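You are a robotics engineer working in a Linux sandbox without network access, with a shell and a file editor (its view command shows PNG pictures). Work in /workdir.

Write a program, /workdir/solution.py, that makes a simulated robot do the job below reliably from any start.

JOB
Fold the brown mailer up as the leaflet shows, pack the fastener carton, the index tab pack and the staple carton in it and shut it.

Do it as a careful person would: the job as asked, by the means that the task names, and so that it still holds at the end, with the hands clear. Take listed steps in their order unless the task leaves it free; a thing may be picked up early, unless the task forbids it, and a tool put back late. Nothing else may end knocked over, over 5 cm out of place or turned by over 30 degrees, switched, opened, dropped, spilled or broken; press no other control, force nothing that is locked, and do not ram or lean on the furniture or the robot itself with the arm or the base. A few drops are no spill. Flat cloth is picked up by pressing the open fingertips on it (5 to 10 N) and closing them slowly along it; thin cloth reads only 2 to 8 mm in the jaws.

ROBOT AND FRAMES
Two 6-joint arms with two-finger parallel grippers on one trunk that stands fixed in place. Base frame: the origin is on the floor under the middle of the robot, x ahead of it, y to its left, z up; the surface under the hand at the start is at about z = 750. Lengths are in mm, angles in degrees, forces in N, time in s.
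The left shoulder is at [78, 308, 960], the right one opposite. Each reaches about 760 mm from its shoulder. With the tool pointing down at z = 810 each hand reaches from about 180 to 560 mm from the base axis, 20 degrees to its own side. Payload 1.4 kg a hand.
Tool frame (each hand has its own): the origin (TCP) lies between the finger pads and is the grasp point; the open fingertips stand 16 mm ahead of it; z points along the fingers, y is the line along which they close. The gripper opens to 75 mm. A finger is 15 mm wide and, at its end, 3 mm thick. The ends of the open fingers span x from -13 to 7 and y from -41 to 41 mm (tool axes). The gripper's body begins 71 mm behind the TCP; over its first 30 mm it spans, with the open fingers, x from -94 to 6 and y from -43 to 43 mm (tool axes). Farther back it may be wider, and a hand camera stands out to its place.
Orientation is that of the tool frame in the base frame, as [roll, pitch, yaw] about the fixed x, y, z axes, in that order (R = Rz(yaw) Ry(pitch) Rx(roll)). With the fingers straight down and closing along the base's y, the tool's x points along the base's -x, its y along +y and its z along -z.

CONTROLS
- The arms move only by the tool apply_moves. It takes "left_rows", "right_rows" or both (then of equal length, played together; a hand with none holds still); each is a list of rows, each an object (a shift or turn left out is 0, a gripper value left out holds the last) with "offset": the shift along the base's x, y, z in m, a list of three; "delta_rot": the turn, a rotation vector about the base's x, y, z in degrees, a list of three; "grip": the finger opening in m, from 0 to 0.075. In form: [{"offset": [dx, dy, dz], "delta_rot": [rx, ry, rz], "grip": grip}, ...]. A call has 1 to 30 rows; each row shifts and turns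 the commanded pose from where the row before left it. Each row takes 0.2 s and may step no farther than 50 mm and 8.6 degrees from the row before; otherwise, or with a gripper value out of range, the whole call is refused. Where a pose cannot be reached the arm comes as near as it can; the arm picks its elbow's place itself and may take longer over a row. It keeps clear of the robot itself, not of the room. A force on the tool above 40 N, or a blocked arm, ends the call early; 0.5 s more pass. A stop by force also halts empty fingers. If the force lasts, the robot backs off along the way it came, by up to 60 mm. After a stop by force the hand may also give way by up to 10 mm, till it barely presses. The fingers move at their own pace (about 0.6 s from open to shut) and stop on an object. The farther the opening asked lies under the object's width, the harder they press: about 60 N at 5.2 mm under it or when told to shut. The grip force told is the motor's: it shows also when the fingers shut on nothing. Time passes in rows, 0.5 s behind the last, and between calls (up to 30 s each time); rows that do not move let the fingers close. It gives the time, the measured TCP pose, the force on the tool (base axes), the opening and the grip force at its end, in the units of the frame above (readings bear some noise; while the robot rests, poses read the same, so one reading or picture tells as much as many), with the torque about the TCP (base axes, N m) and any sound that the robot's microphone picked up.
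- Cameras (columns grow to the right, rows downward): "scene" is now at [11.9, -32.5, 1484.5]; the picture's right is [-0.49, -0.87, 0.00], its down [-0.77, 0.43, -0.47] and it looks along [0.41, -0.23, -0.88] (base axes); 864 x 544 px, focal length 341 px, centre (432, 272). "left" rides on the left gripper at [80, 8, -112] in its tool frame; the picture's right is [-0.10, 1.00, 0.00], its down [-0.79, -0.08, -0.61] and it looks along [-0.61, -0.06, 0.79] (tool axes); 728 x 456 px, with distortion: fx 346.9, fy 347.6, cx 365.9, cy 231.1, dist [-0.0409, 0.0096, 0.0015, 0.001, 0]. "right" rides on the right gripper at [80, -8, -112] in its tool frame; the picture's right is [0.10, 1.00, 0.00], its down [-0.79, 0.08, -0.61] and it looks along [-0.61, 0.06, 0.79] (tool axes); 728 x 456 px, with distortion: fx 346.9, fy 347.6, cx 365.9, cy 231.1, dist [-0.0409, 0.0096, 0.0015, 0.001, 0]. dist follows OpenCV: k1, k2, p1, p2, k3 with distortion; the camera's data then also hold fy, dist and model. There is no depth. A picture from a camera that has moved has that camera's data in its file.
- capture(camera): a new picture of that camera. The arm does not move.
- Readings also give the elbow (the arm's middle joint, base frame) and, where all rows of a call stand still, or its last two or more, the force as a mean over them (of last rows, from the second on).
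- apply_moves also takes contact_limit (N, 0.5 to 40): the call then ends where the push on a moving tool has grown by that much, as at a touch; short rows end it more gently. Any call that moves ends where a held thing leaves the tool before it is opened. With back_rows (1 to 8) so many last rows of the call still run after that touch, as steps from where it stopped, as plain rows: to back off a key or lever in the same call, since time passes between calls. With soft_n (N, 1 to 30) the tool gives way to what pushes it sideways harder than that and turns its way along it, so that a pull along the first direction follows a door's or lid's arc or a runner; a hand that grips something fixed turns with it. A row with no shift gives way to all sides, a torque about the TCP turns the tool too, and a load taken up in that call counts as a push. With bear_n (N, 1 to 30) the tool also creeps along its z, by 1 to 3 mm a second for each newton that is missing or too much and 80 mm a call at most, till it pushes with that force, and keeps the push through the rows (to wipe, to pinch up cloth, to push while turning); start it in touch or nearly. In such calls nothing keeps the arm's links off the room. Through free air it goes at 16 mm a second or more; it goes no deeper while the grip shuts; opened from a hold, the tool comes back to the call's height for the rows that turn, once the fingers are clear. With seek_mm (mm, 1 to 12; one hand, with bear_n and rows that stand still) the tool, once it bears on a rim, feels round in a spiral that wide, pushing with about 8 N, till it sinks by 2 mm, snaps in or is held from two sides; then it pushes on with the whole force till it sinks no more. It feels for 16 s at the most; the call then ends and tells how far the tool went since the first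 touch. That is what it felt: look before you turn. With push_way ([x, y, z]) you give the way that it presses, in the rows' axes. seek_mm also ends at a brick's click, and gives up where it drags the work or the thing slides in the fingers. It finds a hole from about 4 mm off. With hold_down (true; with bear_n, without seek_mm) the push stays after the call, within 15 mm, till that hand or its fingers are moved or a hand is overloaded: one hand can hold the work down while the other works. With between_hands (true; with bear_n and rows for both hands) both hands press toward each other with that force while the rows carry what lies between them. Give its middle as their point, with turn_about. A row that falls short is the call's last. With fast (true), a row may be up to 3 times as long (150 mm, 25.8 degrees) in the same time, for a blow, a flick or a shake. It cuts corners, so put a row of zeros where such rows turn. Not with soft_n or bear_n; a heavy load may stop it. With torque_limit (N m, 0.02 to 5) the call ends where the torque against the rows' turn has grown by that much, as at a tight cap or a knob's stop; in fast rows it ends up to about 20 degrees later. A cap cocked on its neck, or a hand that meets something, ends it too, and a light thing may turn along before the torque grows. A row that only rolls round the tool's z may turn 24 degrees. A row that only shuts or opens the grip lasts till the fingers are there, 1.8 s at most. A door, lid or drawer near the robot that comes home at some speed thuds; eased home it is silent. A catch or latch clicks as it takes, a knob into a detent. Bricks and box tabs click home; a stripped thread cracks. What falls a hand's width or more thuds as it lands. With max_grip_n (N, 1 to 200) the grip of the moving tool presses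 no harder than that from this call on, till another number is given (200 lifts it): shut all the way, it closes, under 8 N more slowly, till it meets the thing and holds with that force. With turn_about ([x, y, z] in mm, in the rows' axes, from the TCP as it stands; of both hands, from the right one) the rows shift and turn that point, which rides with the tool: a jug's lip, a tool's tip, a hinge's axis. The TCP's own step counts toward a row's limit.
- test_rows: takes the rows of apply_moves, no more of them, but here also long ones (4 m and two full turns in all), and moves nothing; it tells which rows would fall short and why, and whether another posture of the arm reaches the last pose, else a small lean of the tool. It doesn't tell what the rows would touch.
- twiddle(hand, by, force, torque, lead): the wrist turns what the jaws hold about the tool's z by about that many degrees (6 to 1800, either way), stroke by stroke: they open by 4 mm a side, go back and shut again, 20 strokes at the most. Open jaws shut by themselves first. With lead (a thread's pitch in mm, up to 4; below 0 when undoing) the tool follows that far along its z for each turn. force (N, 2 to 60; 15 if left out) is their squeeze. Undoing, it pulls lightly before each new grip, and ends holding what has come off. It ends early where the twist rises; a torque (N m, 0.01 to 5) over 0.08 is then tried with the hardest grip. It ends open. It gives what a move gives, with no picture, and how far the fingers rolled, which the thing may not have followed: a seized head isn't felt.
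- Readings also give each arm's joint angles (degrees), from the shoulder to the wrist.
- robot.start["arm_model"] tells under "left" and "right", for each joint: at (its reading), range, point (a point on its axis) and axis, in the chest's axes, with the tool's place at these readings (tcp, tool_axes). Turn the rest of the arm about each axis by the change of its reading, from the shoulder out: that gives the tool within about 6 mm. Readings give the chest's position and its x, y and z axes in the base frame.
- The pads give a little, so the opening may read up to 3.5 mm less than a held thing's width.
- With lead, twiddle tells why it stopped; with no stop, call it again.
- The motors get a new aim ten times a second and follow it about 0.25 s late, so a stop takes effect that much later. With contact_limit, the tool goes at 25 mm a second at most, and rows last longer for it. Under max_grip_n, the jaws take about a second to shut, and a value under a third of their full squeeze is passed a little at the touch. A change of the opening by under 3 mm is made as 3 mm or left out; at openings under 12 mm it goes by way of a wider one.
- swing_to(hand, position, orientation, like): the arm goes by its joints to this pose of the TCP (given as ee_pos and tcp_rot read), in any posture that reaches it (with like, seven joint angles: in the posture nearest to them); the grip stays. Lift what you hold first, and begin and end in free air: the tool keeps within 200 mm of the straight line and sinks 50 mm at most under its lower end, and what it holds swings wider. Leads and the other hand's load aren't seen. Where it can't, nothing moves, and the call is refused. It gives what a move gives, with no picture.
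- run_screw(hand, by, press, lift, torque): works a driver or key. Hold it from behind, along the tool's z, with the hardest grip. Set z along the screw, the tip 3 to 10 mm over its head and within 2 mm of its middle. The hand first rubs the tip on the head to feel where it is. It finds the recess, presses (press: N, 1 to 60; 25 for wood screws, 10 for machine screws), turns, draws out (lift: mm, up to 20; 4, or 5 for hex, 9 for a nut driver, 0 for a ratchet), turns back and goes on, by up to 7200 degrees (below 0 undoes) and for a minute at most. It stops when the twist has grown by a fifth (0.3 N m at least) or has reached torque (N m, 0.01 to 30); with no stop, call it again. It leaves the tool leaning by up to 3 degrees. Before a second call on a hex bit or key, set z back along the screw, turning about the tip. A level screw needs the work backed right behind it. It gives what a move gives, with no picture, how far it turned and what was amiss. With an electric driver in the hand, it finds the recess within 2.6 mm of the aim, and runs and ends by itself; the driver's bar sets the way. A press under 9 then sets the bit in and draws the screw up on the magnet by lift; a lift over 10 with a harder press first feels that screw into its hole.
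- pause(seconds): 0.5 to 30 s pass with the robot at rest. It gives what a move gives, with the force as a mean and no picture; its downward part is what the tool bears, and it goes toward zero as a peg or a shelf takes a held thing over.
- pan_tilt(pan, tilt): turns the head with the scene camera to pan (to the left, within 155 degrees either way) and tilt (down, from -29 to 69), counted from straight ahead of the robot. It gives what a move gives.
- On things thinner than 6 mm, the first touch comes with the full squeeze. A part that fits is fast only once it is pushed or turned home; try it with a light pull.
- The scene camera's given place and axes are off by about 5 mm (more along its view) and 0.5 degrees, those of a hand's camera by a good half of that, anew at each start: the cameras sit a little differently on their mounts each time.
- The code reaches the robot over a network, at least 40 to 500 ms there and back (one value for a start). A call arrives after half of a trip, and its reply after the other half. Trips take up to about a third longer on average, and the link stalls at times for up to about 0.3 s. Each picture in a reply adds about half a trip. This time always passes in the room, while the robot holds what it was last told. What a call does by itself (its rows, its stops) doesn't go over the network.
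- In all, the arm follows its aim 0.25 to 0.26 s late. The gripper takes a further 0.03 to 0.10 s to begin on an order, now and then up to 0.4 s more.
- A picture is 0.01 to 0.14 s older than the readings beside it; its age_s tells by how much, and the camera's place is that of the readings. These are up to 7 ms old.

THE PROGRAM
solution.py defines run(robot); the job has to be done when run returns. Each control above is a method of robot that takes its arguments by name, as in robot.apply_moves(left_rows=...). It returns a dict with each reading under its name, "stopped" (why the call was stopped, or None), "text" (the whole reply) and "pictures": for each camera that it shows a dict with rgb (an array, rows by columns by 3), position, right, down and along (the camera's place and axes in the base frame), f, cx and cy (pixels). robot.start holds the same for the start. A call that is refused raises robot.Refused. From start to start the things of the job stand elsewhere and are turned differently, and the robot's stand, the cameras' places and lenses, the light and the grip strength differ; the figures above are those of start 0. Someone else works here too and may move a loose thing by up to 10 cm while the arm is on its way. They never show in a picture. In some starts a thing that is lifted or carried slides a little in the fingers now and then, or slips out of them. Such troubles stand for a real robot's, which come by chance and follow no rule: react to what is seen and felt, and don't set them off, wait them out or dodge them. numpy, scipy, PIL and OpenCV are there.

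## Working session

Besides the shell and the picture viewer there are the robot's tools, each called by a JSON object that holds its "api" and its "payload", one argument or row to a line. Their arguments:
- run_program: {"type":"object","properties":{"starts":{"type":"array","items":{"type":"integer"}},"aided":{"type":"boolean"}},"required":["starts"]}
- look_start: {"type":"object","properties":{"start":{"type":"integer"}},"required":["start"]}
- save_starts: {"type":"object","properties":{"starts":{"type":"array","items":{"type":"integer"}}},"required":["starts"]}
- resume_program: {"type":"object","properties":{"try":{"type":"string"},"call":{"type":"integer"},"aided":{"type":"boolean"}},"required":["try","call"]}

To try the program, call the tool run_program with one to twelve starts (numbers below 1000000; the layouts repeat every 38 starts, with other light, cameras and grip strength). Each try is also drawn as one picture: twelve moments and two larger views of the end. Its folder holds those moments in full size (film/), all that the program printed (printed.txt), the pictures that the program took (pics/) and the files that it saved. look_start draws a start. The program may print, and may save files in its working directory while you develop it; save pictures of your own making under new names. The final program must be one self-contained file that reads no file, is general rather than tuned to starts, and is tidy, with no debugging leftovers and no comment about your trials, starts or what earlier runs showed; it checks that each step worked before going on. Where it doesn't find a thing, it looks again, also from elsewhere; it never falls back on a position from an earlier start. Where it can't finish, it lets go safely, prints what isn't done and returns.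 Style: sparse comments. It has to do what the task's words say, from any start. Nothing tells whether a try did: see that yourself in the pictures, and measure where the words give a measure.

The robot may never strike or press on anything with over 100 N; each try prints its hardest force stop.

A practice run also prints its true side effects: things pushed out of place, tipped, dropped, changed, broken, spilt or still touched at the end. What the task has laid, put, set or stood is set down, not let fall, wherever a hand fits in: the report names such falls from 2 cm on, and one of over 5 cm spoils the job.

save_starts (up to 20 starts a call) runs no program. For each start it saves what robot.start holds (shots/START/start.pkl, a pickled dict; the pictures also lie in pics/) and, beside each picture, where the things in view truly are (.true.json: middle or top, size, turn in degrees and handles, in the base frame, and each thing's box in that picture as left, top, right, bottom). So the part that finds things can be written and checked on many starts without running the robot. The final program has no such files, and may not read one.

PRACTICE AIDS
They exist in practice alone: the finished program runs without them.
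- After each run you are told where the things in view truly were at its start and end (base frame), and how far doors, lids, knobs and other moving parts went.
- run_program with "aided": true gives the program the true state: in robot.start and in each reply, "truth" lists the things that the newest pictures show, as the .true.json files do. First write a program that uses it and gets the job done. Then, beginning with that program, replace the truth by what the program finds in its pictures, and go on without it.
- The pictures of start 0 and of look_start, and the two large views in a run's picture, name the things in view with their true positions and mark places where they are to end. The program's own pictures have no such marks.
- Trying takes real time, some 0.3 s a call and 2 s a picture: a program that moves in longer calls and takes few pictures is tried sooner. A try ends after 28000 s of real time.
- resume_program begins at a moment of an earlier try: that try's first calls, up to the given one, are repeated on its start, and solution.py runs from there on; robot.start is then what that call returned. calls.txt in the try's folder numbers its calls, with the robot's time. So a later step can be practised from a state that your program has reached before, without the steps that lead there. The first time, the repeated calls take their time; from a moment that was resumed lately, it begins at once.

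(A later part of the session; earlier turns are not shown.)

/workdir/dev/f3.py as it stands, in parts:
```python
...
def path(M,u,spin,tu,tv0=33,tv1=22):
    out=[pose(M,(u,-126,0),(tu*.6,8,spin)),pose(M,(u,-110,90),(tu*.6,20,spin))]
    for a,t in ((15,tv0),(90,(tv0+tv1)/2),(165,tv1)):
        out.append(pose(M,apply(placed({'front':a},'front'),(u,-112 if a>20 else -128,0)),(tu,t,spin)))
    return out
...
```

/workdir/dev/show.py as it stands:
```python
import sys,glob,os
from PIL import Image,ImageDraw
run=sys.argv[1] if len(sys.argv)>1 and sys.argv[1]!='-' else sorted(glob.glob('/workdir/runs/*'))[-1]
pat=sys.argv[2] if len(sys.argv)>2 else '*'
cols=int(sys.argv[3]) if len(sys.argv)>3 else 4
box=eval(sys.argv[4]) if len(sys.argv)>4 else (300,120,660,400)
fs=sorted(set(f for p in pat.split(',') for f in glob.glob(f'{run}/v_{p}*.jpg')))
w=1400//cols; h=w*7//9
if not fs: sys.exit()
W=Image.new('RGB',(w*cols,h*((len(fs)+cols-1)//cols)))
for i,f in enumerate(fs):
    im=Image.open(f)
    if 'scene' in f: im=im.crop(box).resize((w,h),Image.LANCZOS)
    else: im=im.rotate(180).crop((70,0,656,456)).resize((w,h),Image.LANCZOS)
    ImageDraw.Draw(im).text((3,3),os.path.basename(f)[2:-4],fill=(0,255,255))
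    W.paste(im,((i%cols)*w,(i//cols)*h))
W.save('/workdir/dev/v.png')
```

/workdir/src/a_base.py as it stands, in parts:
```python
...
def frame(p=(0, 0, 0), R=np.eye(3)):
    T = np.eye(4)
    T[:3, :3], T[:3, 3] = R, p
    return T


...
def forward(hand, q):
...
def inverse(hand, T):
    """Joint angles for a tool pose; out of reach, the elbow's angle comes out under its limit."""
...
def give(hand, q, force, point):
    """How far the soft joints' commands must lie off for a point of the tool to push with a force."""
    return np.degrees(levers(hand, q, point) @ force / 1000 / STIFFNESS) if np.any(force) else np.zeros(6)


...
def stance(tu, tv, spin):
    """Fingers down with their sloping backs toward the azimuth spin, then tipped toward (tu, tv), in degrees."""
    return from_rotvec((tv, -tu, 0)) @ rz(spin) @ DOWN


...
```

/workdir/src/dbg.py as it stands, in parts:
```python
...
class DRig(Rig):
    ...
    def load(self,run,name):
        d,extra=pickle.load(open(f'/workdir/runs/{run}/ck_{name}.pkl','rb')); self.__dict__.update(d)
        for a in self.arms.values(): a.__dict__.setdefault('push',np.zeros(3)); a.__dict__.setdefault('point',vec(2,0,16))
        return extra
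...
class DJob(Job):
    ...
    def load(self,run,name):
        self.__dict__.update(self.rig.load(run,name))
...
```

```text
truly, at the end (base frame, mm): brown mailer middle [363.0, -126.0, 751.0], turned -71.0 degrees; fastener carton middle [446.0, 197.0, 766.0], turned -95.0 degrees; brown mailer inside top [367.0, -125.0, 753.0], turned -71.0 degrees; index tab pack middle [531.0, 195.0, 766.0], turned -91.0 degrees; staple carton middle [615.0, 193.0, 766.0], turned -88.0 degrees; brown mailer right front ear middle [363.0, -222.0, 784.0], turned to 89.5 degrees (shut 90.0, open 0.0); brown mailer right wall top middle [393.0, -211.0, 821.0], turned to 89.6 degrees (shut 90.0, open 0.0); brown mailer right outer wall middle [394.0, -214.0, 786.0], turned to 89.6 degrees (shut 90.0, open 0.0); brown mailer right inner wall middle [392.0, -208.0, 787.0], turned to 89.8 degrees (shut 90.0, open 0.0); brown mailer right lid wing middle [455.0, -208.0, 876.0], turned to 0.0 degrees (shut 90.0, open 0.0); brown mailer right back ear middle [423.0, -200.0, 785.0], turned to 89.5 degrees (shut 90.0, open 0.0); brown mailer front wall middle [309.0, -145.0, 786.0], turned to 90.6 degrees (shut 90.0, open 0.0); brown mailer tuck flap middle [422.0, -106.0, 963.0], turned to 0.1 degrees (shut 90.0, open 0.0); brown mailer lid middle [419.0, -106.0, 876.0], turned to -0.9 degrees (shut 90.0, open 0.0); cleaning drawer middle [464.0, -600.0, 637.0], slid to 0.0 (shut 0.0, open 270.0); brown mailer back wall middle [418.0, -107.0, 786.0], turned to 89.3 degrees (shut 90.0, open 0.0)
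truly, parts that move: brown mailer left front ear turns from 90 (shut) to 0 (open) degrees: -0 at the start, -56.4 to 159.9 on the way, 89.9 at the end; brown mailer front wall turns from 90 (shut) to 0 (open) degrees: 0 at the start, 0 to 154.5 on the way, 90.6 at the end; brown mailer left inner wall turns from 90 (shut) to 0 (open) degrees: 0 at the start, 0 to 109.7 on the way, 91.1 at the end; brown mailer left outer wall turns from 90 (shut) to 0 (open) degrees: -0 at the start, -0.7 to 90.5 on the way, 89.6 at the end; brown mailer left wall top turns from 90 (shut) to 0 (open) degrees: 0 at the start, 0 to 98 on the way, 88.3 at the end; brown mailer right front ear turns from 90 (shut) to 0 (open) degrees: -0 at the start, -50.6 to 167 on the way, 89.5 at the end; stationery drawer slides from 0 (shut) to 270 (open) mm: 0 at the start, 0 to 0 on the way, 0 at the end; brown mailer left back ear turns from 90 (shut) to 0 (open) degrees: 0 at the start, 0 to 158.2 on the way, 89.8 at the end

start 48: the program ran to its end; ended at 622 s after 319 calls; force stops 0; side effects: mailer right side is still touched; mailer right inner is still touched; picture: runs/060_start48/film.png
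truly, at the start (base frame, mm): brown mailer middle [385.0, -183.0, 751.0], turned -72.0 degrees; fastener carton middle [339.0, 251.0, 766.0], turned -95.0 degrees; brown mailer inside top [388.0, -182.0, 753.0], turned -72.0 degrees; index tab pack middle [424.0, 249.0, 766.0], turned -91.0 degrees; staple carton middle [509.0, 247.0, 766.0], turned -88.0 degrees; brown mailer left outer wall middle [345.0, -62.0, 751.0], turned to -0.0 degrees (shut 90.0, open 0.0); brown mailer left front ear middle [263.0, -101.0, 751.0], turned to -0.0 degrees (shut 90.0, open 0.0); brown mailer left wall top middle [333.0, -26.0, 751.0], turned to 0.0 degrees (shut 90.0, open 0.0); brown mailer left inner wall middle [322.0, 10.0, 751.0], turned to 0.0 degrees (shut 90.0, open 0.0); brown mailer front wall middle [297.0, -212.0, 751.0], turned to 0.0 degrees (shut 90.0, open 0.0); brown mailer left back ear middle [435.0, -45.0, 751.0], turned to 0.0 degrees (shut 90.0, open 0.0); brown mailer back wall middle [472.0, -155.0, 751.0], turned to -0.0 degrees (shut 90.0, open 0.0); goods board middle [424.0, 249.0, 754.0], turned -91.0 degrees; brown mailer left lid wing middle [525.0, -25.0, 751.0], turned to 0.0 degrees (shut 90.0, open 0.0); brown mailer right front ear middle [334.0, -321.0, 751.0], turned to -0.0 degrees (shut 90.0, open 0.0); brown mailer right outer wall middle [424.0, -305.0, 751.0], turned to -0.0 degrees (shut 90.0, open 0.0)
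truly, at the end (base frame, mm): brown mailer middle [266.0, -368.0, 912.0], turned -121.0 degrees; fastener carton middle [364.0, 232.0, 766.0], turned -94.0 degrees; index tab pack middle [424.0, 249.0, 766.0], turned -91.0 degrees; staple carton middle [509.0, 247.0, 766.0], turned -88.0 degrees; brown mailer right outer wall middle [242.0, -455.0, 957.0], turned to 89.2 degrees (shut 90.0, open 0.0); brown mailer right inner wall middle [251.0, -444.0, 956.0], turned to 95.3 degrees (shut 90.0, open 0.0); brown mailer right wall top middle [268.0, -460.0, 981.0], turned to 73.0 degrees (shut 90.0, open 0.0); brown mailer right front ear middle [226.0, -436.0, 976.0], turned to 89.5 degrees (shut 90.0, open 0.0); goods board middle [424.0, 249.0, 754.0], turned -91.0 degrees; brown mailer right lid wing middle [331.0, -519.0, 978.0], turned to 0.0 degrees (shut 90.0, open 0.0); brown mailer back wall middle [322.0, -405.0, 896.0], turned to 86.7 degrees (shut 90.0, open 0.0); brown mailer front wall middle [258.0, -348.0, 975.0], turned to 90.9 degrees (shut 90.0, open 0.0); brown mailer lid middle [385.0, -429.0, 955.0], turned to -0.6 degrees (shut 90.0, open 0.0); stationery drawer middle [364.0, 250.0, 637.0], slid to 0.0 (shut 0.0, open 270.0); brown mailer left inner wall middle [333.0, -304.0, 919.0], turned to 90.4 degrees (shut 90.0, open 0.0); brown mailer left wall top middle [358.0, -308.0, 942.0], turned to 89.0 degrees (shut 90.0, open 0.0)
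truly, parts that move: brown mailer left outer wall turns from 90 (shut) to 0 (open) degrees: -0 at the start, -1 to 90.4 on the way, 89.6 at the end; brown mailer left front ear turns from 90 (shut) to 0 (open) degrees: -0 at the start, -53.5 to 162.5 on the way, 89.5 at the end; brown mailer left wall top turns from 90 (shut) to 0 (open) degrees: 0 at the start, 0 to 98 on the way, 89 at the end; brown mailer left inner wall turns from 90 (shut) to 0 (open) degrees: 0 at the start, 0 to 109.6 on the way, 90.4 at the end; brown mailer front wall turns from 90 (shut) to 0 (open) degrees: 0 at the start, 0 to 153.6 on the way, 90.9 at the end; brown mailer left back ear turns from 90 (shut) to 0 (open) degrees: 0 at the start, -0.7 to 157.1 on the way, 89.5 at the end; brown mailer back wall turns from 90 (shut) to 0 (open) degrees: -0 at the start, -0 to 91.8 on the way, 86.7 at the end; brown mailer left lid wing turns from 90 (shut) to 0 (open) degrees: 0 at the start, 0 to 0.1 on the way, 0.1 at the end

start 49: the program ran to its end; ended at 393 s after 172 calls; force stops 0; side effects: mailer front is still touched; picture: runs/060_start49/film.png
truly, at the start (base frame, mm): brown mailer middle [436.0, -132.0, 751.0], turned -90.0 degrees; fastener carton middle [390.0, 290.0, 766.0], turned -93.0 degrees; brown mailer inside top [440.0, -132.0, 753.0], turned -90.0 degrees; index tab pack middle [475.0, 290.0, 766.0], turned -90.0 degrees; staple carton middle [560.0, 290.0, 766.0], turned -87.0 degrees; goods board middle [475.0, 290.0, 754.0], turned -90.0 degrees; brown mailer front wall middle [344.0, -132.0, 751.0], turned to 0.0 degrees (shut 90.0, open 0.0); brown mailer left front ear middle [345.0, -16.0, 751.0], turned to -0.0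 degrees (shut 90.0, open 0.0); brown mailer left inner wall middle [435.0, 71.0, 751.0], turned to 0.0 degrees (shut 90.0, open 0.0); brown mailer right front ear middle [345.0, -247.0, 751.0], turned to -0.0 degrees (shut 90.0, open 0.0); brown mailer left wall top middle [435.0, 34.0, 751.0], turned to 0.0 degrees (shut 90.0, open 0.0); brown mailer left outer wall middle [435.0, -4.0, 751.0], turned to -0.0 degrees (shut 90.0, open 0.0); stationery drawer middle [414.0, 300.0, 637.0], slid to 0.0 (shut 0.0, open 270.0); brown mailer right outer wall middle [436.0, -260.0, 751.0], turned to -0.0 degrees (shut 90.0, open 0.0); brown mailer back wall middle [528.0, -131.0, 751.0], turned to -0.0 degrees (shut 90.0, open 0.0); brown mailer right wall top middle [436.0, -297.0, 751.0], turned to 0.0 degrees (shut 90.0, open 0.0)
truly, at the end (base frame, mm): brown mailer middle [380.0, -221.0, 751.0], turned -93.0 degrees; brown mailer inside top [384.0, -221.0, 753.0], turned -93.0 degrees; index tab pack middle [475.0, 290.0, 766.0], turned -90.0 degrees; staple carton middle [560.0, 290.0, 766.0], turned -87.0 degrees; brown mailer right back ear middle [464.0, -340.0, 758.0], turned to -0.3 degrees (shut 90.0, open 0.0); brown mailer left front ear middle [351.0, -131.0, 785.0], turned to 95.2 degrees (shut 90.0, open 0.0); brown mailer front wall middle [322.0, -218.0, 786.0], turned to 88.9 degrees (shut 90.0, open 0.0); brown mailer right lid wing middle [554.0, -337.0, 774.0], turned to 0.0 degrees (shut 90.0, open 0.0); brown mailer back wall middle [471.0, -225.0, 758.0], turned to 11.0 degrees (shut 90.0, open 0.0); brown mailer right outer wall middle [373.0, -348.0, 752.0], turned to 0.3 degrees (shut 90.0, open 0.0); brown mailer left outer wall middle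 [386.0, -93.0, 752.0], turned to 0.6 degrees (shut 90.0, open 0.0); brown mailer right wall top middle [371.0, -386.0, 752.0], turned to -0.1 degrees (shut 90.0, open 0.0); brown mailer right front ear middle [343.0, -307.0, 785.0], turned to 93.3 degrees (shut 90.0, open 0.0); brown mailer lid middle [560.0, -229.0, 774.0], turned to -1.2 degrees (shut 90.0, open 0.0); brown mailer left wall top middle [388.0, -55.0, 752.0], turned to 0.1 degrees (shut 90.0, open 0.0); brown mailer right inner wall middle [370.0, -423.0, 752.0], turned to 0.1 degrees (shut 90.0, open 0.0)
truly, parts that move: brown mailer front wall turns from 90 (shut) to 0 (open) degrees: 0 at the start, 0 to 153.9 on the way, 88.9 at the end; brown mailer left front ear turns from 90 (shut) to 0 (open) degrees: -0 at the start, -54.3 to 160.2 on the way, 95.2 at the end; brown mailer left inner wall turns from 90 (shut) to 0 (open) degrees: 0 at the start, 0 to 0 on the way, -0 at the end; brown mailer right front ear turns from 90 (shut) to 0 (open) degrees: -0 at the start, -49.9 to 157.3 on the way, 93.3 at the end; brown mailer left wall top turns from 90 (shut) to 0 (open) degrees: 0 at the start, 0 to 0.1 on the way, 0.1 at the end; brown mailer left outer wall turns from 90 (shut) to 0 (open) degrees: -0 at the start, -0 to 4.3 on the way, 0.6 at the end; stationery drawer slides from 0 (shut) to 270 (open) mm: 0 at the start, 0 to 0 on the way, 0 at the end; brown mailer right outer wall turns from 90 (shut) to 0 (open) degrees: -0 at the start, -0 to 3.8 on the way, 0.3 at the end

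start 50: the program ran to its end; ended at 950 s after 518 calls; force stops 0; side effects: none; picture: runs/060_start50/film.png
truly, at the start (base frame, mm): brown mailer middle [417.0, -171.0, 751.0], turned -93.0 degrees; fastener carton middle [340.0, 190.0, 766.0], turned -93.0 degrees; brown mailer inside top [421.0, -171.0, 753.0], turned -93.0 degrees; index tab pack middle [425.0, 190.0, 766.0], turned -90.0 degrees; staple carton middle [510.0, 190.0, 766.0], turned -87.0 degrees; brown mailer front wall middle [325.0, -165.0, 751.0], turned to 0.0 degrees (shut 90.0, open 0.0); brown mailer left front ear middle [333.0, -50.0, 751.0], turned to -0.0 degrees (shut 90.0, open 0.0); goods board middle [425.0, 190.0, 754.0], turned -90.0 degrees; brown mailer left outer wall middle [424.0, -43.0, 751.0], turned to -0.0 degrees (shut 90.0, open 0.0); brown mailer left wall top middle [427.0, -5.0, 751.0], turned to 0.0 degrees (shut 90.0, open 0.0); brown mailer left inner wall middle [429.0, 32.0, 751.0], turned to 0.0 degrees (shut 90.0, open 0.0); brown mailer right front ear middle [319.0, -281.0, 751.0], turned to -0.0 degrees (shut 90.0, open 0.0); brown mailer left back ear middle [514.0, -61.0, 751.0], turned to 0.0 degrees (shut 90.0, open 0.0); brown mailer back wall middle [509.0, -176.0, 751.0], turned to -0.0 degrees (shut 90.0, open 0.0); brown mailer right outer wall middle [409.0, -298.0, 751.0], turned to -0.0 degrees (shut 90.0, open 0.0); brown mailer right wall top middle [407.0, -336.0, 751.0], turned to 0.0 degrees (shut 90.0, open 0.0)
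truly, at the end (base frame, mm): brown mailer middle [420.0, -74.0, 751.0], turned -104.0 degrees; index tab pack middle [418.0, -78.0, 778.0], turned -101.0 degrees; staple carton middle [416.0, -81.0, 794.0], turned -101.0 degrees; brown mailer right lid wing middle [413.0, -183.0, 861.0], turned to -6.3 degrees (shut 90.0, open 0.0); brown mailer right wall top middle [399.0, -161.0, 820.0], turned to 93.5 degrees (shut 90.0, open 0.0); brown mailer right front ear middle [369.0, -154.0, 784.0], turned to 89.5 degrees (shut 90.0, open 0.0); brown mailer right outer wall middle [398.0, -165.0, 786.0], turned to 89.6 degrees (shut 90.0, open 0.0); cleaning drawer middle [363.0, -600.0, 637.0], slid to 0.0 (shut 0.0, open 270.0); brown mailer right inner wall middle [400.0, -158.0, 786.0], turned to 85.9 degrees (shut 90.0, open 0.0); brown mailer right back ear middle [430.0, -169.0, 785.0], turned to 89.5 degrees (shut 90.0, open 0.0); goods board middle [425.0, 190.0, 754.0], turned -90.0 degrees; brown mailer tuck flap middle [373.0, -62.0, 878.0], turned to 78.8 degrees (shut 90.0, open 0.0); stationery drawer middle [364.0, 200.0, 637.0], slid to 0.0 (shut 0.0, open 270.0); brown mailer lid middle [437.0, -78.0, 858.0], turned to 47.5 degrees (shut 90.0, open 0.0); brown mailer front wall middle [365.0, -60.0, 786.0], turned to 90.5 degrees (shut 90.0, open 0.0)
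truly, parts that move: brown mailer front wall turns from 90 (shut) to 0 (open) degrees: 0 at the start, 0 to 154.1 on the way, 90.5 at the end; brown mailer left front ear turns from 90 (shut) to 0 (open) degrees: -0 at the start, -55 to 161.4 on the way, 89.9 at the end; brown mailer left outer wall turns from 90 (shut) to 0 (open) degrees: -0 at the start, -1.7 to 90.4 on the way, 89.6 at the end; brown mailer left wall top turns from 90 (shut) to 0 (open) degrees: 0 at the start, -0.3 to 97.8 on the way, 88 at the end; brown mailer left inner wall turns from 90 (shut) to 0 (open) degrees: 0 at the start, -0.1 to 109.5 on the way, 91.3 at the end; brown mailer right front ear turns from 90 (shut) to 0 (open) degrees: -0 at the start, -49.4 to 165.8 on the way, 89.5 at the end; brown mailer left back ear turns from 90 (shut) to 0 (open) degrees: 0 at the start, 0 to 157.2 on the way, 89.5 at the end; brown mailer back wall turns from 90 (shut) to 0 (open) degrees: -0 at the start, -0 to 92.4 on the way, 91 at the end

start 51: the program ran to its end; ended at 432 s after 179 calls; force stops 0; side effects: mailer front is still touched; picture: runs/060_start51/film.png
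truly, at the start (base frame, mm): brown mailer middle [356.0, -57.0, 751.0], turned -102.0 degrees; fastener carton middle [348.0, 295.0, 766.0], turned -94.0 degrees; brown mailer inside top [360.0, -58.0, 753.0], turned -102.0 degrees; index tab pack middle [433.0, 294.0, 766.0], turned -90.0 degrees; staple carton middle [518.0, 294.0, 766.0], turned -87.0 degrees; brown mailer front wall middle [266.0, -38.0, 751.0], turned to 0.0 degrees (shut 90.0, open 0.0); brown mailer right front ear middle [244.0, -152.0, 751.0], turned to -0.0 degrees (shut 90.0, open 0.0); brown mailer left front ear middle [291.0, 75.0, 751.0], turned to -0.0 degrees (shut 90.0, open 0.0); brown mailer right outer wall middle [330.0, -182.0, 751.0], turned to -0.0 degrees (shut 90.0, open 0.0); brown mailer left outer wall middle [382.0, 68.0, 751.0], turned to -0.0 degrees (shut 90.0, open 0.0); brown mailer right wall top middle [323.0, -219.0, 751.0], turned to 0.0 degrees (shut 90.0, open 0.0); brown mailer back wall middle [446.0, -76.0, 751.0], turned to -0.0 degrees (shut 90.0, open 0.0); brown mailer right back ear middle [421.0, -188.0, 751.0], turned to 0.0 degrees (shut 90.0, open 0.0); brown mailer left wall top middle [389.0, 106.0, 751.0], turned to 0.0 degrees (shut 90.0, open 0.0); brown mailer right inner wall middle [315.0, -256.0, 751.0], turned to 0.0 degrees (shut 90.0, open 0.0); brown mailer left back ear middle [468.0, 38.0, 751.0], turned to 0.0 degrees (shut 90.0, open 0.0)
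truly, at the end (base frame, mm): brown mailer middle [397.0, -219.0, 751.0], turned -92.0 degrees; brown mailer inside top [401.0, -219.0, 753.0], turned -92.0 degrees; index tab pack middle [433.0, 294.0, 766.0], turned -90.0 degrees; staple carton middle [518.0, 294.0, 766.0], turned -87.0 degrees; brown mailer right back ear middle [484.0, -337.0, 758.0], turned to -0.8 degrees (shut 90.0, open 0.0); brown mailer left front ear middle [366.0, -131.0, 786.0], turned to 96.9 degrees (shut 90.0, open 0.0); brown mailer front wall middle [338.0, -217.0, 786.0], turned to 87.3 degrees (shut 90.0, open 0.0); brown mailer right lid wing middle [574.0, -332.0, 775.0], turned to 0.0 degrees (shut 90.0, open 0.0); brown mailer back wall middle [489.0, -222.0, 758.0], turned to 11.3 degrees (shut 90.0, open 0.0); brown mailer right outer wall middle [394.0, -347.0, 752.0], turned to 0.1 degrees (shut 90.0, open 0.0); brown mailer left outer wall middle [401.0, -91.0, 752.0], turned to 0.5 degrees (shut 90.0, open 0.0); brown mailer right front ear middle [361.0, -306.0, 786.0], turned to 94.7 degrees (shut 90.0, open 0.0); brown mailer right wall top middle [393.0, -385.0, 752.0], turned to -0.1 degrees (shut 90.0, open 0.0); brown mailer lid middle [578.0, -224.0, 775.0], turned to -1.1 degrees (shut 90.0, open 0.0); brown mailer left wall top middle [402.0, -53.0, 752.0], turned to -0.0 degrees (shut 90.0, open 0.0); brown mailer right inner wall middle [391.0, -422.0, 752.0], turned to 0.1 degrees (shut 90.0, open 0.0)
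truly, parts that move: brown mailer front wall turns from 90 (shut) to 0 (open) degrees: 0 at the start, 0 to 153.6 on the way, 87.3 at the end; brown mailer right front ear turns from 90 (shut) to 0 (open) degrees: -0 at the start, -49.7 to 159.1 on the way, 94.7 at the end; brown mailer left front ear turns from 90 (shut) to 0 (open) degrees: -0 at the start, -53.5 to 162.7 on the way, 96.9 at the end; brown mailer right outer wall turns from 90 (shut) to 0 (open) degrees: -0 at the start, -0 to 3.5 on the way, 0.1 at the end; brown mailer left outer wall turns from 90 (shut) to 0 (open) degrees: -0 at the start, -0 to 4 on the way, 0.5 at the end; brown mailer right wall top turns from 90 (shut) to 0 (open) degrees: 0 at the start, -0.1 to 0.1 on the way, -0.1 at the end; brown mailer back wall turns from 90 (shut) to 0 (open) degrees: -0 at the start, -0 to 34.1 on the way, 11.3 at the end; brown mailer right back ear turns from 90 (shut) to 0 (open) degrees: 0 at the start, -0.8 to 0 on the way, -0.8 at the end
```

```bash
cd /workdir; for d in runs/060_*; do echo "$d $(ls -l --time-style=+%H:%M $d/out.txt | awk '{print $6}') $(ls -l --time-style=+%H:%M $d/ck_place_blank.pkl | awk '{print $6}')"; grep -a "^TB" $d/out.txt | cut -c1-220; tail -1 $d/out.txt | cut -c1-200; done
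```

```text
runs/060_start41 15:46 15:20
TB send:102 < play:59 < move:110 < shut_lid:719 < work:781 < run:6 Trouble('the arm was stopped (stopped in row 4 (left hand): the arm was blocked (hand on something outside); the commanded pose is now the measured one)'
#524 1119s FAILED: M=382,-106,752 -72 t0 ro=85.3 lt=95.2 rt=69.5 ri=60.9 L=45.5 lw=8.0 rw=-7.0 T=118.3  L[ -0.6 -19.1 107.1]o60 R[22.3 74.2 40.5]o0
runs/060_start43 15:34 15:18
TB play:54 < swing:127 < pick:544 < pack:577 < pack_goods:756 < work:781 < run:6 Trouble('the left arm cannot reach [325. 217. 855.] [ 31.  -5. 143.  29. 124. 120.]')
#305 659s FAILED: M=244,-91,751 -108 t0 rfe=97.9 rbe=97.4 L=52.8 rw=-1.9 
runs/060_start44 15:44 15:20
== checkpoint shut_lid at call 525
runs/060_start45 15:21 15:21
TB send:102 < play:59 < both:113 < peel:284 < crease_front_wall:327 < work:781 < run:6 Trouble('the arm was stopped (stopped in row 6 (left hand): the arm was blocked (hand on something outside); the commanded pose is no
#116 260s FAILED: M=384,-223,752 -52 t0   L[-22.4  80.8   1.2]o0 R[  53.5 -127.3    3.1]o40
runs/060_start46 15:46 15:19
== checkpoint shut_lid at call 532
runs/060_start47 15:33 15:19
TB play:54 < swing:127 < pick:544 < pack:577 < pack_goods:756 < work:781 < run:6 Trouble('the left arm cannot reach [438. 146. 857.] [ 29.  21. 111.  38. 118. 120.]')
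#310 601s FAILED: M=363,-126,751 -71 t0  
runs/060_start48 15:35 15:19
TB play:54 < both:113 < rise:210 < pick:571 < pack:577 < pack_goods:756 < work:781 < run:6 Trouble('the left arm cannot reach [321. 249. 850.] [ 25.  -4. 142.  31. 126. 119.]')
#319 622s FAILED: M=266,-368,912 -121 t46 B=86.7 rt=73.0 ri=95.3 
runs/060_start49 15:26 15:18
TB pinch:240 < raise_back_wall:410 < work:781 < run:6 Trouble('the right back ear is not between the fingers')
#172 393s FAILED: M=380,-221,751 -93 t0 B=11.0 lfe=95.2 rfe=93.3  L[-50.3 -60.9  43.4]o2 R[92.7 80.5 25.8]o0
runs/060_start50 15:43 15:19
== checkpoint shut_lid at call 518
runs/060_start51 15:27 15:18
TB pinch:240 < raise_back_wall:410 < work:781 < run:6 Trouble('the right back ear is not between the fingers')
#179 432s FAILED: M=397,-219,751 -92 t0 F=87.3 B=11.3 lfe=96.9 rfe=94.7  L[-49.3 -62.1  41.3]o2 R[89.5 81.9 26.8]o0
```

```bash
cd /workdir; cat > dev/g <<'E'
#!/bin/bash
# g RUNPREFIX START from to : lines of a run's log between two call numbers
awk -v a=$3 -v b=$4 '{n=0; if ($1 ~ /^#/) n=substr($1,2)+0; else if ($1=="!!") n=$2+0; if (n>=a && n<=b) print}' /workdir/runs/$1_start$2/out.txt | sed -E 's/ (F|B|lfe|rfe|lbe|rbe|lo|ro|lt|rt|li|ri)=(89|90)\.[0-9]//g; s/; the commanded pose is now the measured one//; s/  +/ /g' | cut -c1-${W:-230}
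E
chmod +x dev/g; for s in 41 43 44 45 46 47 48 49 50 51; do echo "-- $s"; grep -a "loaded\|peeled\|hold left" runs/060_start$s/out.txt | sed -E 's/M=[0-9,-]+ -?[0-9]+ //; s/  +/ /g' | cut -c1-170; done
```

```text
-- 41
#88 223s hold left: t0 L[-32.1 82.6 -12.7]o0
#94 234s loaded 1.2: t0 L[-32.3 76.8 -12.5]o0 R[ 53.1 -125. -0.3]o41
#97 240s peeled 1.4 [152. 7.]: t35 F=8.7 B=35.3 lo=4.1 ro=3.7 L[-32. 77.3 -12.4]o0 R[ 54.1 -85.3 114.7]o40
-- 43
#70 182s hold left: t0 L[-29.9 79.8 -8.8]o0
#77 194s loaded 0.3: t0 L[-29.6 72.2 -9.8]o0 R[ 53.7 -125.9 -0.8]o40
#80 200s peeled 1.6 [159. 1.]: t34 F=8.6 B=34.2 lo=3.9 ro=3.4 L[-29.2 73.1 -9.5]o0 R[ 57.1 -86.8 112.3]o40
-- 44
#87 206s hold left: t0 L[-32. 83. -10.3]o0
#93 216s loaded 0.9: t0 L[-33.4 77.9 -12.8]o0 R[ 50.1 -125.3 -0.5]o40
#96 222s peeled 2.4 [177. 12.]: t35 F=8.7 B=34.9 lo=3.8 ro=3.4 L[-33.1 78.5 -12.8]o0 R[ 53.7 -84.9 113.5]o40
-- 45
#109 249s hold left: t0 L[-32.6 85.8 -10.7]o0
-- 46
#81 223s hold left: t0 L[-30.7 77.5 -10.7]o0
#88 236s loaded 2.0: t0 L[-30.4 71. -10.9]o0 R[ 54.5 -124.2 -0.1]o41
#91 243s peeled 2.5 [108. 4.]: t36 F=8.6 B=36.1 lo=4.0 ro=3.5 L[-30.1 71.5 -10.8]o0 R[ 55.6 -82.5 116.4]o40
-- 47
#74 173s hold left: t0 L[-30.5 82.8 -10.6]o0
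#81 183s loaded 0.1: t0 L[-31.2 77.7 -12.5]o0 R[ 50.4 -126.1 -2.6]o40
#84 189s peeled 15.5 [83. 8.]: t42 F=8.2 B=41.5 lo=3.6 ro=3.6 L[-30.9 78. -12.8]o0 R[ 57. -66. 116.4]o40
-- 48
#80 182s hold left: t0 L[-29.9 77.5 -10.8]o0
#86 192s loaded 2.5: t0 L[-29.9 70.4 -11.9]o0 R[ 55.6 -123.7 0.8]o40
#89 198s peeled 3.0 [147. -9.]: t35 F=8.6 B=34.6 lo=4.2 ro=3.7 L[-29.3 70.8 -11.7]o0 R[ 56.9 -84.3 113.4]o40
-- 49
#69 169s hold left: t0 L[-34.2 82. -11.3]o0
#74 178s loaded -0.9: t0 L[-34.5 76.5 -11.3]o0 R[ 49.8 -127.1 -0.3]o40
#77 184s peeled 1.0 [156. 2.]: t34 F=8.9 B=33.9 lo=4.3 ro=3.8 L[-34.2 76.9 -11. ]o0 R[ 52.9 -88.1 111.7]o40
-- 50
#76 176s hold left: t0 L[-31.8 83.7 -12.3]o0
#83 186s loaded -0.3: t0 L[-32.3 78.4 -12.4]o0 R[ 55.8 -126.5 -0.9]o40
#86 192s peeled 1.2 [148. -2.]: t35 F=9.1 B=34.9 lo=4.3 ro=3.8 L[-32.2 78.9 -12.3]o0 R[ 58.2 -87. 112.8]o40
-- 51
#70 184s hold left: t0 L[-32.4 80.7 -11.4]o0
#77 196s loaded 0.9: t0 L[-32.8 73.6 -12.6]o0 R[ 51.2 -125.3 1.1]o40
#80 202s peeled 2.2 [136. -9.]: t34 F=8.4 B=34.1 lo=4.0 ro=3.5 L[-32.3 74.5 -12.3]o0 R[ 55.2 -85.1 113.6]o40
```

```bash
cd /workdir; grep -a "survey" runs/060_start*/out.txt | cut -c6-150; dev/g 060 45 100 120
```

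```text
060_start41/out.txt:#23 60s survey [4, 4] 0.52 [ 512.5 -293.9] -57.2: M=498,-301,751 -58 t0  
060_start41/out.txt:#86 212s survey [4, 4] 0.70 [ 393.3 -233.6] -52.8: M=380,-239,752 -53 t0  
060_start43/out.txt:#23 59s survey [4, 4] 0.68 [ 429.8 -119.8] -87.0: M=432,-125,751 -87 t0  
060_start43/out.txt:#68 171s survey [4, 4] 0.93 [ 387.5 -227.4] -54.2: M=391,-231,752 -54 t0  
060_start44/out.txt:#23 56s survey [4, 4] 0.64 [ 432.1 -253. ] -98.5: M=433,-245,751 -97 t0  
060_start44/out.txt:#85 196s survey [4, 4] 0.61 [ 392.7 -230.4] -54.9: M=393,-224,752 -53 t0  
060_start45/out.txt:#23 57s survey [4, 4] 0.93 [ 326.5 -220.5] -100.9: M=325,-214,751 -99 t0  
060_start45/out.txt:#107 239s survey [4, 4] 0.91 [ 383.3 -232.2] -54.1: M=384,-223,752 -52 t0  
060_start46/out.txt:#23 64s survey [4, 4] 0.72 [ 459.2 -168.1] -43.6: M=457,-180,751 -45 t0  
060_start46/out.txt:#79 212s survey [4, 4] 0.83 [ 395.1 -228.9] -52.4: M=391,-239,752 -53 t0  
060_start47/out.txt:#23 54s survey [4, 4] 0.76 [ 477.2 -145.6] -88.7: M=469,-154,751 -89 t0  
060_start47/out.txt:#72 163s survey [4, 4] 0.98 [ 392.7 -229.5] -54.6: M=383,-235,752 -55 t0  
060_start48/out.txt:#23 57s survey [4, 4] 0.76 [ 377.4 -180.1] -71.5: M=385,-183,751 -72 t0  
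060_start48/out.txt:#78 173s survey [4, 4] 0.69 [ 391.8 -231.1] -53.0: M=397,-234,752 -54 t0  
060_start49/out.txt:#23 55s survey [4, 4] 0.73 [ 435.8 -142.6] -91.6: M=436,-132,751 -90 t0  
060_start49/out.txt:#67 159s survey [4, 4] 0.87 [ 389.9 -229.9] -54.1: M=392,-219,752 -52 t0  
060_start50/out.txt:#23 54s survey [4, 4] 0.50 [ 428.3 -169.1] -93.5: M=417,-171,751 -93 t0  
060_start50/out.txt:#74 166s survey [4, 4] 0.70 [ 389.1 -230.7] -54.4: M=377,-232,752 -54 t0  
060_start51/out.txt:#23 59s survey [4, 4] 0.60 [343.8 -63.9] -104.1: M=356,-57,751 -102 t0  
060_start51/out.txt:#68 174s survey [4, 4] 0.85 [ 387.9 -228.9] -54.6: M=406,-218,752 -52 t0  
#107 239s survey [4, 4] 0.91 [ 383.3 -232.2] -54.1: M=384,-223,752 -52 t0 
#109 249s hold left: M=384,-223,752 -52 t0 L[-32.6 85.8 -10.7]o0
 !! 115 stops so far: 1 stopped in row 6 (left hand): the arm was blocked (hand on something outside)
#116 260s FAILED: M=384,-223,752 -52 t0 L[-22.4 80.8 1.2]o0 R[ 53.5 -127.3 3.1]o40
```

```bash
cd /workdir; cat > /tmp/a.py <<'E'
import sys; sys.path.insert(0,'/workdir/src')
from dbg import *
for s in (41,43,44,45,46,47,48,49,50,51):
    d,x=pickle.load(open(f'runs/060_start{s}/ck_place_blank.pkl','rb')); M=x['M']; a=d['arms']['left']
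    R=stance(34,10,70); T=M@frame(vec(-20,85,CARD)-R@TIP,R); q=inverse('left',T)
    out=[]
    for push in ((0,0,-22),(0,-6,-22)):
        g=give('left',q,M[:3,:3]@vec(*push),TIP); out.append((g,np.round(gap(forward('left',q+g),T),1)))
    print(s,q,a.offset,out, a.lag[1],a.lag[-1])
E
python /tmp/a.py; grep -rh -a "blocked" runs/*/out.txt | cut -c1-150 | head -20; sed -n 108,116p runs/060_start45/calls.txt; cat runs/060_start45/printed.txt | head
```

```text
41 [48.  60.5 69.3 15.3 96.7 63.1] [-1.1  0.2  0.2 -1.2 -1.1 -3.8] [(array([ 0. ,  9.2,  5.6, 16.4,  2.4, -2.9]), array([194.9,  31.9])), (array([ 2.6,  9.3,  5.7, 17.1, -4. , -2.3]), array([200.6,  33. ]))] [0.4 1.8 0.9 1.3 1.1 0.7] [0.6 1.5 1.4 1.2 1.  0.9]
43 [47.7 59.2 72.  13.8 95.7 61.7] [-0.3  0.1  0.6  1.3  0.6  0.3] [(array([ 0. ,  9.1,  5.6, 16.4,  2.6, -2.9]), array([192.7,  31.7])), (array([ 2.6,  9.2,  5.7, 17.2, -3.8, -2.3]), array([199.3,  33. ]))] [0.4 1.  0.7 1.3 0.7 0.9] [0.5 1.5 0.4 1.6 0.8 0.9]
44 [47.4 60.8 68.7 15.3 95.1 60.8] [ 0.7 -0.3  1.1 -2.8 -1.7 -5.1] [(array([ 0. ,  9.2,  5.6, 16.3,  2.8, -2.9]), array([194.4,  31.7])), (array([ 2.6,  9.4,  5.8, 17.3, -3.6, -2.3]), array([201.7,  33.3]))] [0.4 1.3 0.4 1.2 1.1 0.7] [0.4 1.5 0.7 1.2 0.9 1.2]
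45 [48.5 59.3 71.7 14.  96.2 62.4] [ 1.9 -0.2  0.3 -3.6  0.8  2.3] [(array([ 0. ,  9.2,  5.6, 16.4,  2.5, -2.9]), array([193.1,  31.7])), (array([ 2.6,  9.2,  5.7, 17.2, -3.9, -2.3]), array([199.3,  33. ]))] [0.2 1.3 1.1 0.9 0.7 0.6] [0.6 1.4 1.  1.4 0.9 0.8]
46 [47.6 59.8 70.7 14.6 96.7 63.1] [-1.3  1.2 -0.9  4.1  1.8 -2.7] [(array([ 0. ,  9.2,  5.6, 16.4,  2.4, -2.9]), array([194. ,  31.8])), (array([ 2.6,  9.3,  5.7, 17.1, -4. , -2.3]), array([199.7,  33. ]))] [0.3 1.5 0.9 0.8 0.8 0.8] [0.6 1.4 0.7 1.2 0.8 0.8]
47 [47.4 60.5 69.4 15.  95.3 61.2] [ 0.1  1.2 -2.   0.6  2.4 -3.5] [(array([ 0. ,  9.2,  5.6, 16.3,  2.7, -2.9]), array([194.1,  31.7])), (array([ 2.6,  9.3,  5.8, 17.3, -3.6, -2.3]), array([201.2,  33.2]))] [0.3 1.8 0.8 1.  0.7 0.8] [0.5 1.7 1.4 1.  1.  0.9]
48 [47.9 59.9 70.5 14.7 96.5 62.8] [-0.8  0.8 -0.3  2.7 -1.  -5.8] [(array([ 0. ,  9.2,  5.6, 16.4,  2.4, -2.9]), array([194.1,  31.8])), (array([ 2.6,  9.3,  5.7, 17.1, -4. , -2.3]), array([199.9,  33. ]))] [0.2 1.7 0.9 0.9 0.8 0.8] [0.5 1.5 1.2 0.8 1.1 1.1]
49 [47.7 59.9 70.5 14.5 95.8 61.8] [ 1.5 -0.2  0.4 -2.4 -0.4  1.8] [(array([ 0. ,  9.2,  5.6, 16.4,  2.6, -2.9]), array([193.7,  31.7])), (array([ 2.6,  9.3,  5.8, 17.2, -3.8, -2.3]), array([200.3,  33.1]))] [0.4 1.5 0.8 1.2 0.5 0.8] [0.4 1.8 1.4 1.3 0.9 0.9]
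50 [47.8 60.1 70.2 14.7 95.7 61.6] [ 0.7  0.3 -0.2 -2.6  2.2 -2. ] [(array([ 0. ,  9.2,  5.6, 16.3,  2.7, -2.9]), array([193.8,  31.7])), (array([ 2.6,  9.3,  5.8, 17.2, -3.7, -2.3]), array([200.5,  33.1]))] [0.3 1.6 0.8 1.4 0.9 0.9] [0.4 1.5 1.4 1.3 0.9 0.9]
51 [47.8 59.6 71.1 14.2 95.5 61.4] [ 2.5  0.5 -0.3 -0.2  1.4 -3.2] [(array([ 0. ,  9.2,  5.6, 16.3,  2.7, -2.9]), array([193.2,  31.7])), (array([ 2.6,  9.3,  5.8, 17.3, -3.7, -2.3]), array([200. ,  33.1]))] [0.4 1.4 0.7 1.3 0.7 0.6] [0.5 1.5 1.2 1.2 1.  0.9]
   !! 54 stops so far: 1 stopped in row 3 (right hand): the arm was blocked (hand on something outside); the commanded pose is now the measured one
   !! 175 stops so far: 1 stopped in row 17 (left hand): the arm was blocked (hand on something outside); the commanded pose is now the measured one
   !! 523 stops so far: 1 stopped in row 4 (left hand): the arm was blocked (hand on something outside); the commanded pose is now the measured one
TB send:102 < play:59 < move:110 < shut_lid:719 < work:781 < run:6 Trouble('the arm was stopped (stopped in row 4 (left hand): the arm was blocked (ha
   !! 115 stops so far: 1 stopped in row 6 (left hand): the arm was blocked (hand on something outside); the commanded pose is now the measured one
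TB send:102 < play:59 < both:113 < peel:284 < crease_front_wall:327 < work:781 < run:6 Trouble('the arm was stopped (stopped in row 6 (left hand): the
108 245.3 s apply_moves
109 249.4 s apply_moves
110 252.6 s apply_moves
111 254.3 s apply_moves
112 255.4 s apply_moves
113 256.5 s apply_moves
114 257.8 s apply_moves
115 260.2 s apply_moves
116 260.5 s capture
```

```bash
cd /workdir; for s in 41 43 44 46 47 48 49 50 51; do echo "-- $s"; grep -a -A2 "wedged" runs/060_start$s/out.txt | sed -n '1,2p;5,6p' | sed -E 's/M=[0-9,-]+ -?[0-9]+ //; s/(lfe|rfe|F)=[-0-9.]+ //g; s/  +/ /g' | cut -c1-170; done
```

```text
-- 41
#122 309s wedged: t0 B=9.8 L[-145.4 102.6 -0.8]o0 R[45.3 24.9 1.7]o0
#125 322s flat left back ear: t0 B=7.2 lbe=159.7 L[-50.3 102.4 23.6]o0 R[45.2 25. 1.9]o0
#180 449s wedged: t0 lbe=95.2 L[-53.3 -59.5 37.6]o2 R[144.4 103.3 2.1]o0
#183 461s flat right back ear: t0 B=7.9 lbe=95.2 rbe=166.9 L[-53.7 -59. 37.6]o2 R[53. 97.7 18. ]o0
-- 43
#105 267s wedged: t0 B=9.6 L[-159.7 101. -2.1]o0 R[45.3 22.9 -1.6]o0
#108 280s flat left back ear: t0 B=9.6 L[-61.4 100.2 14.3]o0 R[45.5 22.9 -1.5]o0
#160 400s wedged: t0 B=10.3 L[-49. -59.1 42.1]o2 R[144.9 101.2 4.6]o0
#163 412s flat right back ear: t0 B=8.3 rbe=165.0 L[-49.8 -58.8 42.3]o2 R[51.4 94.9 17. ]o0
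-- 44
#121 285s wedged: t0 B=9.4 L[-146.5 102.1 -2.6]o0 R[43.8 24.4 0. ]o0
#124 296s flat left back ear: t0 B=7.3 lbe=159.8 L[-51.9 99.9 21.5]o0 R[43.7 24.3 0. ]o0
#174 405s wedged: t0 B=9.6 lbe=95.1 L[-50.3 -58.9 41.5]o2 R[143. 104.2 0.1]o0
#177 417s flat right back ear: t0 B=7.6 lbe=95.1 rbe=163.8 L[-50.5 -58.6 41.5]o2 R[52.6 96.4 18.5]o0
-- 46
#116 314s wedged: t0 B=10.6 L[-145.5 103.2 -0.6]o0 R[45.5 24.6 1.7]o0
#119 326s flat left back ear: t0 B=9.8 lbe=161.5 L[-49. 100.8 24.2]o0 R[45.6 24.7 1.8]o0
#173 457s wedged: t0 lbe=96.8 L[-47.1 -60.2 42.5]o2 R[142.1 103.3 1.9]o0
#176 469s flat right back ear: t0 B=8.9 rbe=161.1 L[-47.3 -59.8 42.6]o3 R[52.6 98.5 22.3]o0
-- 47
#109 250s wedged: t0 B=11.9 L[-140.9 103.5 -1. ]o0 R[44.9 24.9 0.7]o0
#112 262s flat left back ear: t0 B=9.8 lbe=157.7 L[-51.7 102.5 25.9]o0 R[44.8 24.9 0.7]o0
#166 372s wedged: t0 B=12.6 lbe=93.8 L[-49. -61.4 37.3]o2 R[143.8 103.3 0.9]o0
#169 384s flat right back ear: t0 B=10.6 lbe=93.8 rbe=163.5 L[-49.1 -61.4 37.3]o2 R[53.4 96.4 20.8]o0
-- 48
#114 260s wedged: t0 B=8.7 L[-144.2 105.8 -1.4]o0 R[46.3 24.2 1.2]o0
#117 271s flat left back ear: t0 B=7.1 lbe=156.7 L[-49.7 104. 25. ]o0 R[46.3 24.3 1.2]o0
#170 381s wedged: t0 B=9.9 lbe=93.5 L[-51.4 -60.8 39.1]o2 R[147.1 103.8 3.5]o0
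#173 393s flat right back ear: t0 B=7.1 lbe=93.5 rbe=160.5 L[-52.4 -60.3 38.8]o2 R[53.4 96.6 20.1]o0
-- 49
#101 244s wedged: t0 B=8.9 L[-144.3 103.3 -1.6]o0 R[44.9 24.6 -1.5]o0
#104 255s flat left back ear: t0 B=6.9 lbe=158.4 L[-49.7 103.7 23.8]o0 R[44.9 24.7 -1.5]o0
#156 364s wedged: t0 B=9.8 lbe=94.0 L[-58.1 -61.3 43.2]o2 R[145. 103.3 -0.6]o0
#159 375s flat right back ear: t0 B=11.0 lbe=94.0 L[-58.9 -61.4 43.1]o2 R[51. 98.6 18.5]o0
-- 50
#111 254s wedged: t0 B=8.9 L[-143.3 103.3 -1.4]o0 R[45.5 25.3 1. ]o0
#114 265s flat left back ear: t0 B=6.7 lbe=157.2 L[-49.7 105.2 24.4]o0 R[45.4 25.3 1. ]o0
#166 373s wedged: t0 B=9.7 lbe=93.3 L[-48.8 -57.7 43.3]o3 R[147.5 102. 0.4]o0
#169 385s flat right back ear: t0 B=7.3 lbe=93.3 rbe=163.5 L[-49.1 -57.4 43.3]o3 R[54.9 97. 18.5]o0
-- 51
#105 267s wedged: t0 B=9.3 L[-143.7 102.4 -1.4]o0 R[43. 24.2 -2.2]o0
#108 280s flat left back ear: t0 B=7.8 lbe=156.1 L[-50.1 101.7 25.1]o0 R[43.1 24.2 -2.1]o0
#163 400s wedged: t0 B=10.6 lbe=93.0 L[-54.9 -62.6 41.6]o2 R[143.5 109.2 7.5]o0
#166 412s flat right back ear: t0 B=11.4 lbe=93.0 L[-55.4 -63. 41.5]o2 R[51.1 97.6 19.9]o0
```

```bash
cd /workdir; ls runs/060_start49/v_*jpg | tail -7; python dev/show.py runs/060_start49 '15*,16*' 4 '(330,130,630,364)'
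```

```text
runs/060_start49/v_146_flat_scene.jpg
runs/060_start49/v_149_set_scene.jpg
runs/060_start49/v_150_set_right.jpg
runs/060_start49/v_159_flat_scene.jpg
runs/060_start49/v_162_set_scene.jpg
runs/060_start49/v_163_set_right.jpg
runs/060_start49/v_172_FAILED_scene.jpg
```

```bash
cd /workdir; W=200 dev/g 060 48 262 320; echo; W=160 dev/g 060 46 335 400 | grep -a -v "located"
```

```text
#262 539s located [ 395.4 -231.2] -89.1 back=88.0(17/46) front=89.5(70/99) right back ear=94.9(22/35) right front ear=94.9(17/26) [290 549]: M=399,-234,753 -90 t1 B=87.8 rfe=93.9 rbe=95.2 L[-90.7 7.2 
#265 544s located [ 387.1 -111. ] -93.1 back=87.7(24/52) front=89.6(87/99) right back ear=92.6(16/32) right front ear=92.1(17/22) [269 475]: M=390,-116,756 -95 t3 B=87.8 rfe=93.9 rbe=95.1 L[-91.2 6.9 
#269 549s tilted: M=390,-114,763 -95 t7 B=87.8 L[-93.6 7.8 23.9]o9 R[254.5 -1.7 12.9]o0
#272 553s wedged: M=391,-114,756 -95 t3 B=87.8 ro=6.6 rt=3.4 ri=3.0 L[-91.2 6.9 22.6]o9 R[227.1 -0.5 2.4]o0
#275 561s upright: M=390,-113,755 -96 t2 rfe=93.9 rbe=95.1 rt=5.8 ri=5.0 L[-91.8 6.8 22.6]o9 R[ 85.3 -1.7 115.6]o0
#277 562s rolled: M=390,-112,753 -95 t1 rfe=93.9 rbe=95.1 rt=31.7 ri=13.6 L[-92.3 6.8 22.6]o9 R[ 72.9 -3.8 100.5]o20
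#279 564s rolled: M=390,-112,753 -95 t1 rfe=93.9 rbe=95.1 rt=60.3 ri=12.7 L[-92.5 6.9 22.7]o9 R[81. -1.9 75.4]o62
#281 566s rolled: M=390,-112,753 -95 t1 rbe=92.0 ro=88.2 rt=97.7 ri=12.1 L[-92.6 6.9 22.7]o9 R[78.7 -4.3 53.2]o57
#283 567s rolled: M=390,-112,752 -96 t0 rt=98.1 ri=32.7 L[-92.6 7. 22.6]o9 R[77.5 -4. 41.9]o46
#285 569s deep: M=390,-111,752 -95 t0 B=87.8 rt=97.9 ri=57.8 L[-93.3 7.2 22.6]o9 R[76.3 -5. 9.6]o38
#287 571s closed: M=391,-109,752 -95 t0 B=87.8 rt=71.0 ri=109.1 L[-95.3 7.7 22.4]o9 R[87.5 -3.2 10.9]o10
#289 573s squeezed: M=391,-109,752 -95 t0 B=87.8 rt=71.4 ri=108.7 L[-95.2 7.7 22.4]o9 R[87.6 -3.3 10.8]o9
#293 578s pressed 0: M=391,-109,751 -95 t0 B=87.8 rt=69.4 ri=109.3 L[-95.1 8.1 22.2]o9 R[ 89.7 -47.4 75.3]o18
#297 584s wall: M=391,-109,752 -95 t0 B=86.4 rt=68.8 ri=111.3 L[-95.3 8.1 22.3]o9 R[87.1 8.3 28. ]o9
#305 602s located [ 369.4 -128.2] -68.3 lid=9.9(0/2) [ 12 512]: M=266,-367,911 -121 t45 B=86.7 rt=73.0 ri=95.3 
#311 611s carton [329.9 250.3 758. ] 85.3 [327.2 255.2 758. ] 85.5: M=265,-367,912 -121 t46 B=86.7 rt=73.0 ri=95.3 
#316 619s hover : M=266,-368,912 -121 t46 B=86.7 rt=73.0 ri=95.3 
#317 621s sunk -10.0: M=266,-368,912 -121 t45 B=86.7 rt=73.0 ri=95.3 
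#319 622s FAILED: M=266,-368,912 -121 t46 B=86.7 rt=73.0 ri=95.3 

#335 772s over 41.3: M=368,-135,751 -72 t0 lt=88.1 L[ -3.2 1.9 105.8]o41
#341 781s down: M=368,-135,751 -72 t0 lt=88.1 L[-3. 2. 3.4]o41
#344 786s packed: M=368,-136,751 -72 t0 lt=88.1 L[ 1.3 6.3 112.7]o50
#352 805s carton [522.1 199.8 758. ] 89.8 [513.7 208.9 758. ] 90.3: M=368,-136,751 -72 t0 
#358 812s hover [515.2 206.8 758. ] 90.3: M=368,-136,751 -72 t0 lt=88.1 
#359 816s sunk 5.2: M=368,-136,751 -72 t0 lt=88.1 
#362 821s gripped 43.9: M=368,-136,751 -72 t0 lt=88.1 
#369 835s over 43.9: M=368,-136,751 -72 t0 lt=88.1 L[ -3.5 1.8 108.9]o44
#375 843s down: M=368,-136,751 -72 t0 lt=88.1 L[-4.5 1.8 25.1]o44
#378 849s packed: M=368,-136,751 -72 t0 lt=88.1 L[ 3.6 6.5 117.5]o53
#386 868s carton [606.3 201. 758. ] 88.4 [599.6 213.2 758. ] 95.1: M=368,-136,751 -72 t0 
#392 874s hover [603.1 210.9 758. ] 94.9: M=368,-136,751 -72 t0 
#393 878s sunk 6.6: M=368,-136,751 -72 t0 
#396 883s gripped 37.1: M=368,-136,751 -72 t0 
 !! 399 stopped in row 7 (left hand): the held thing left the tool
```

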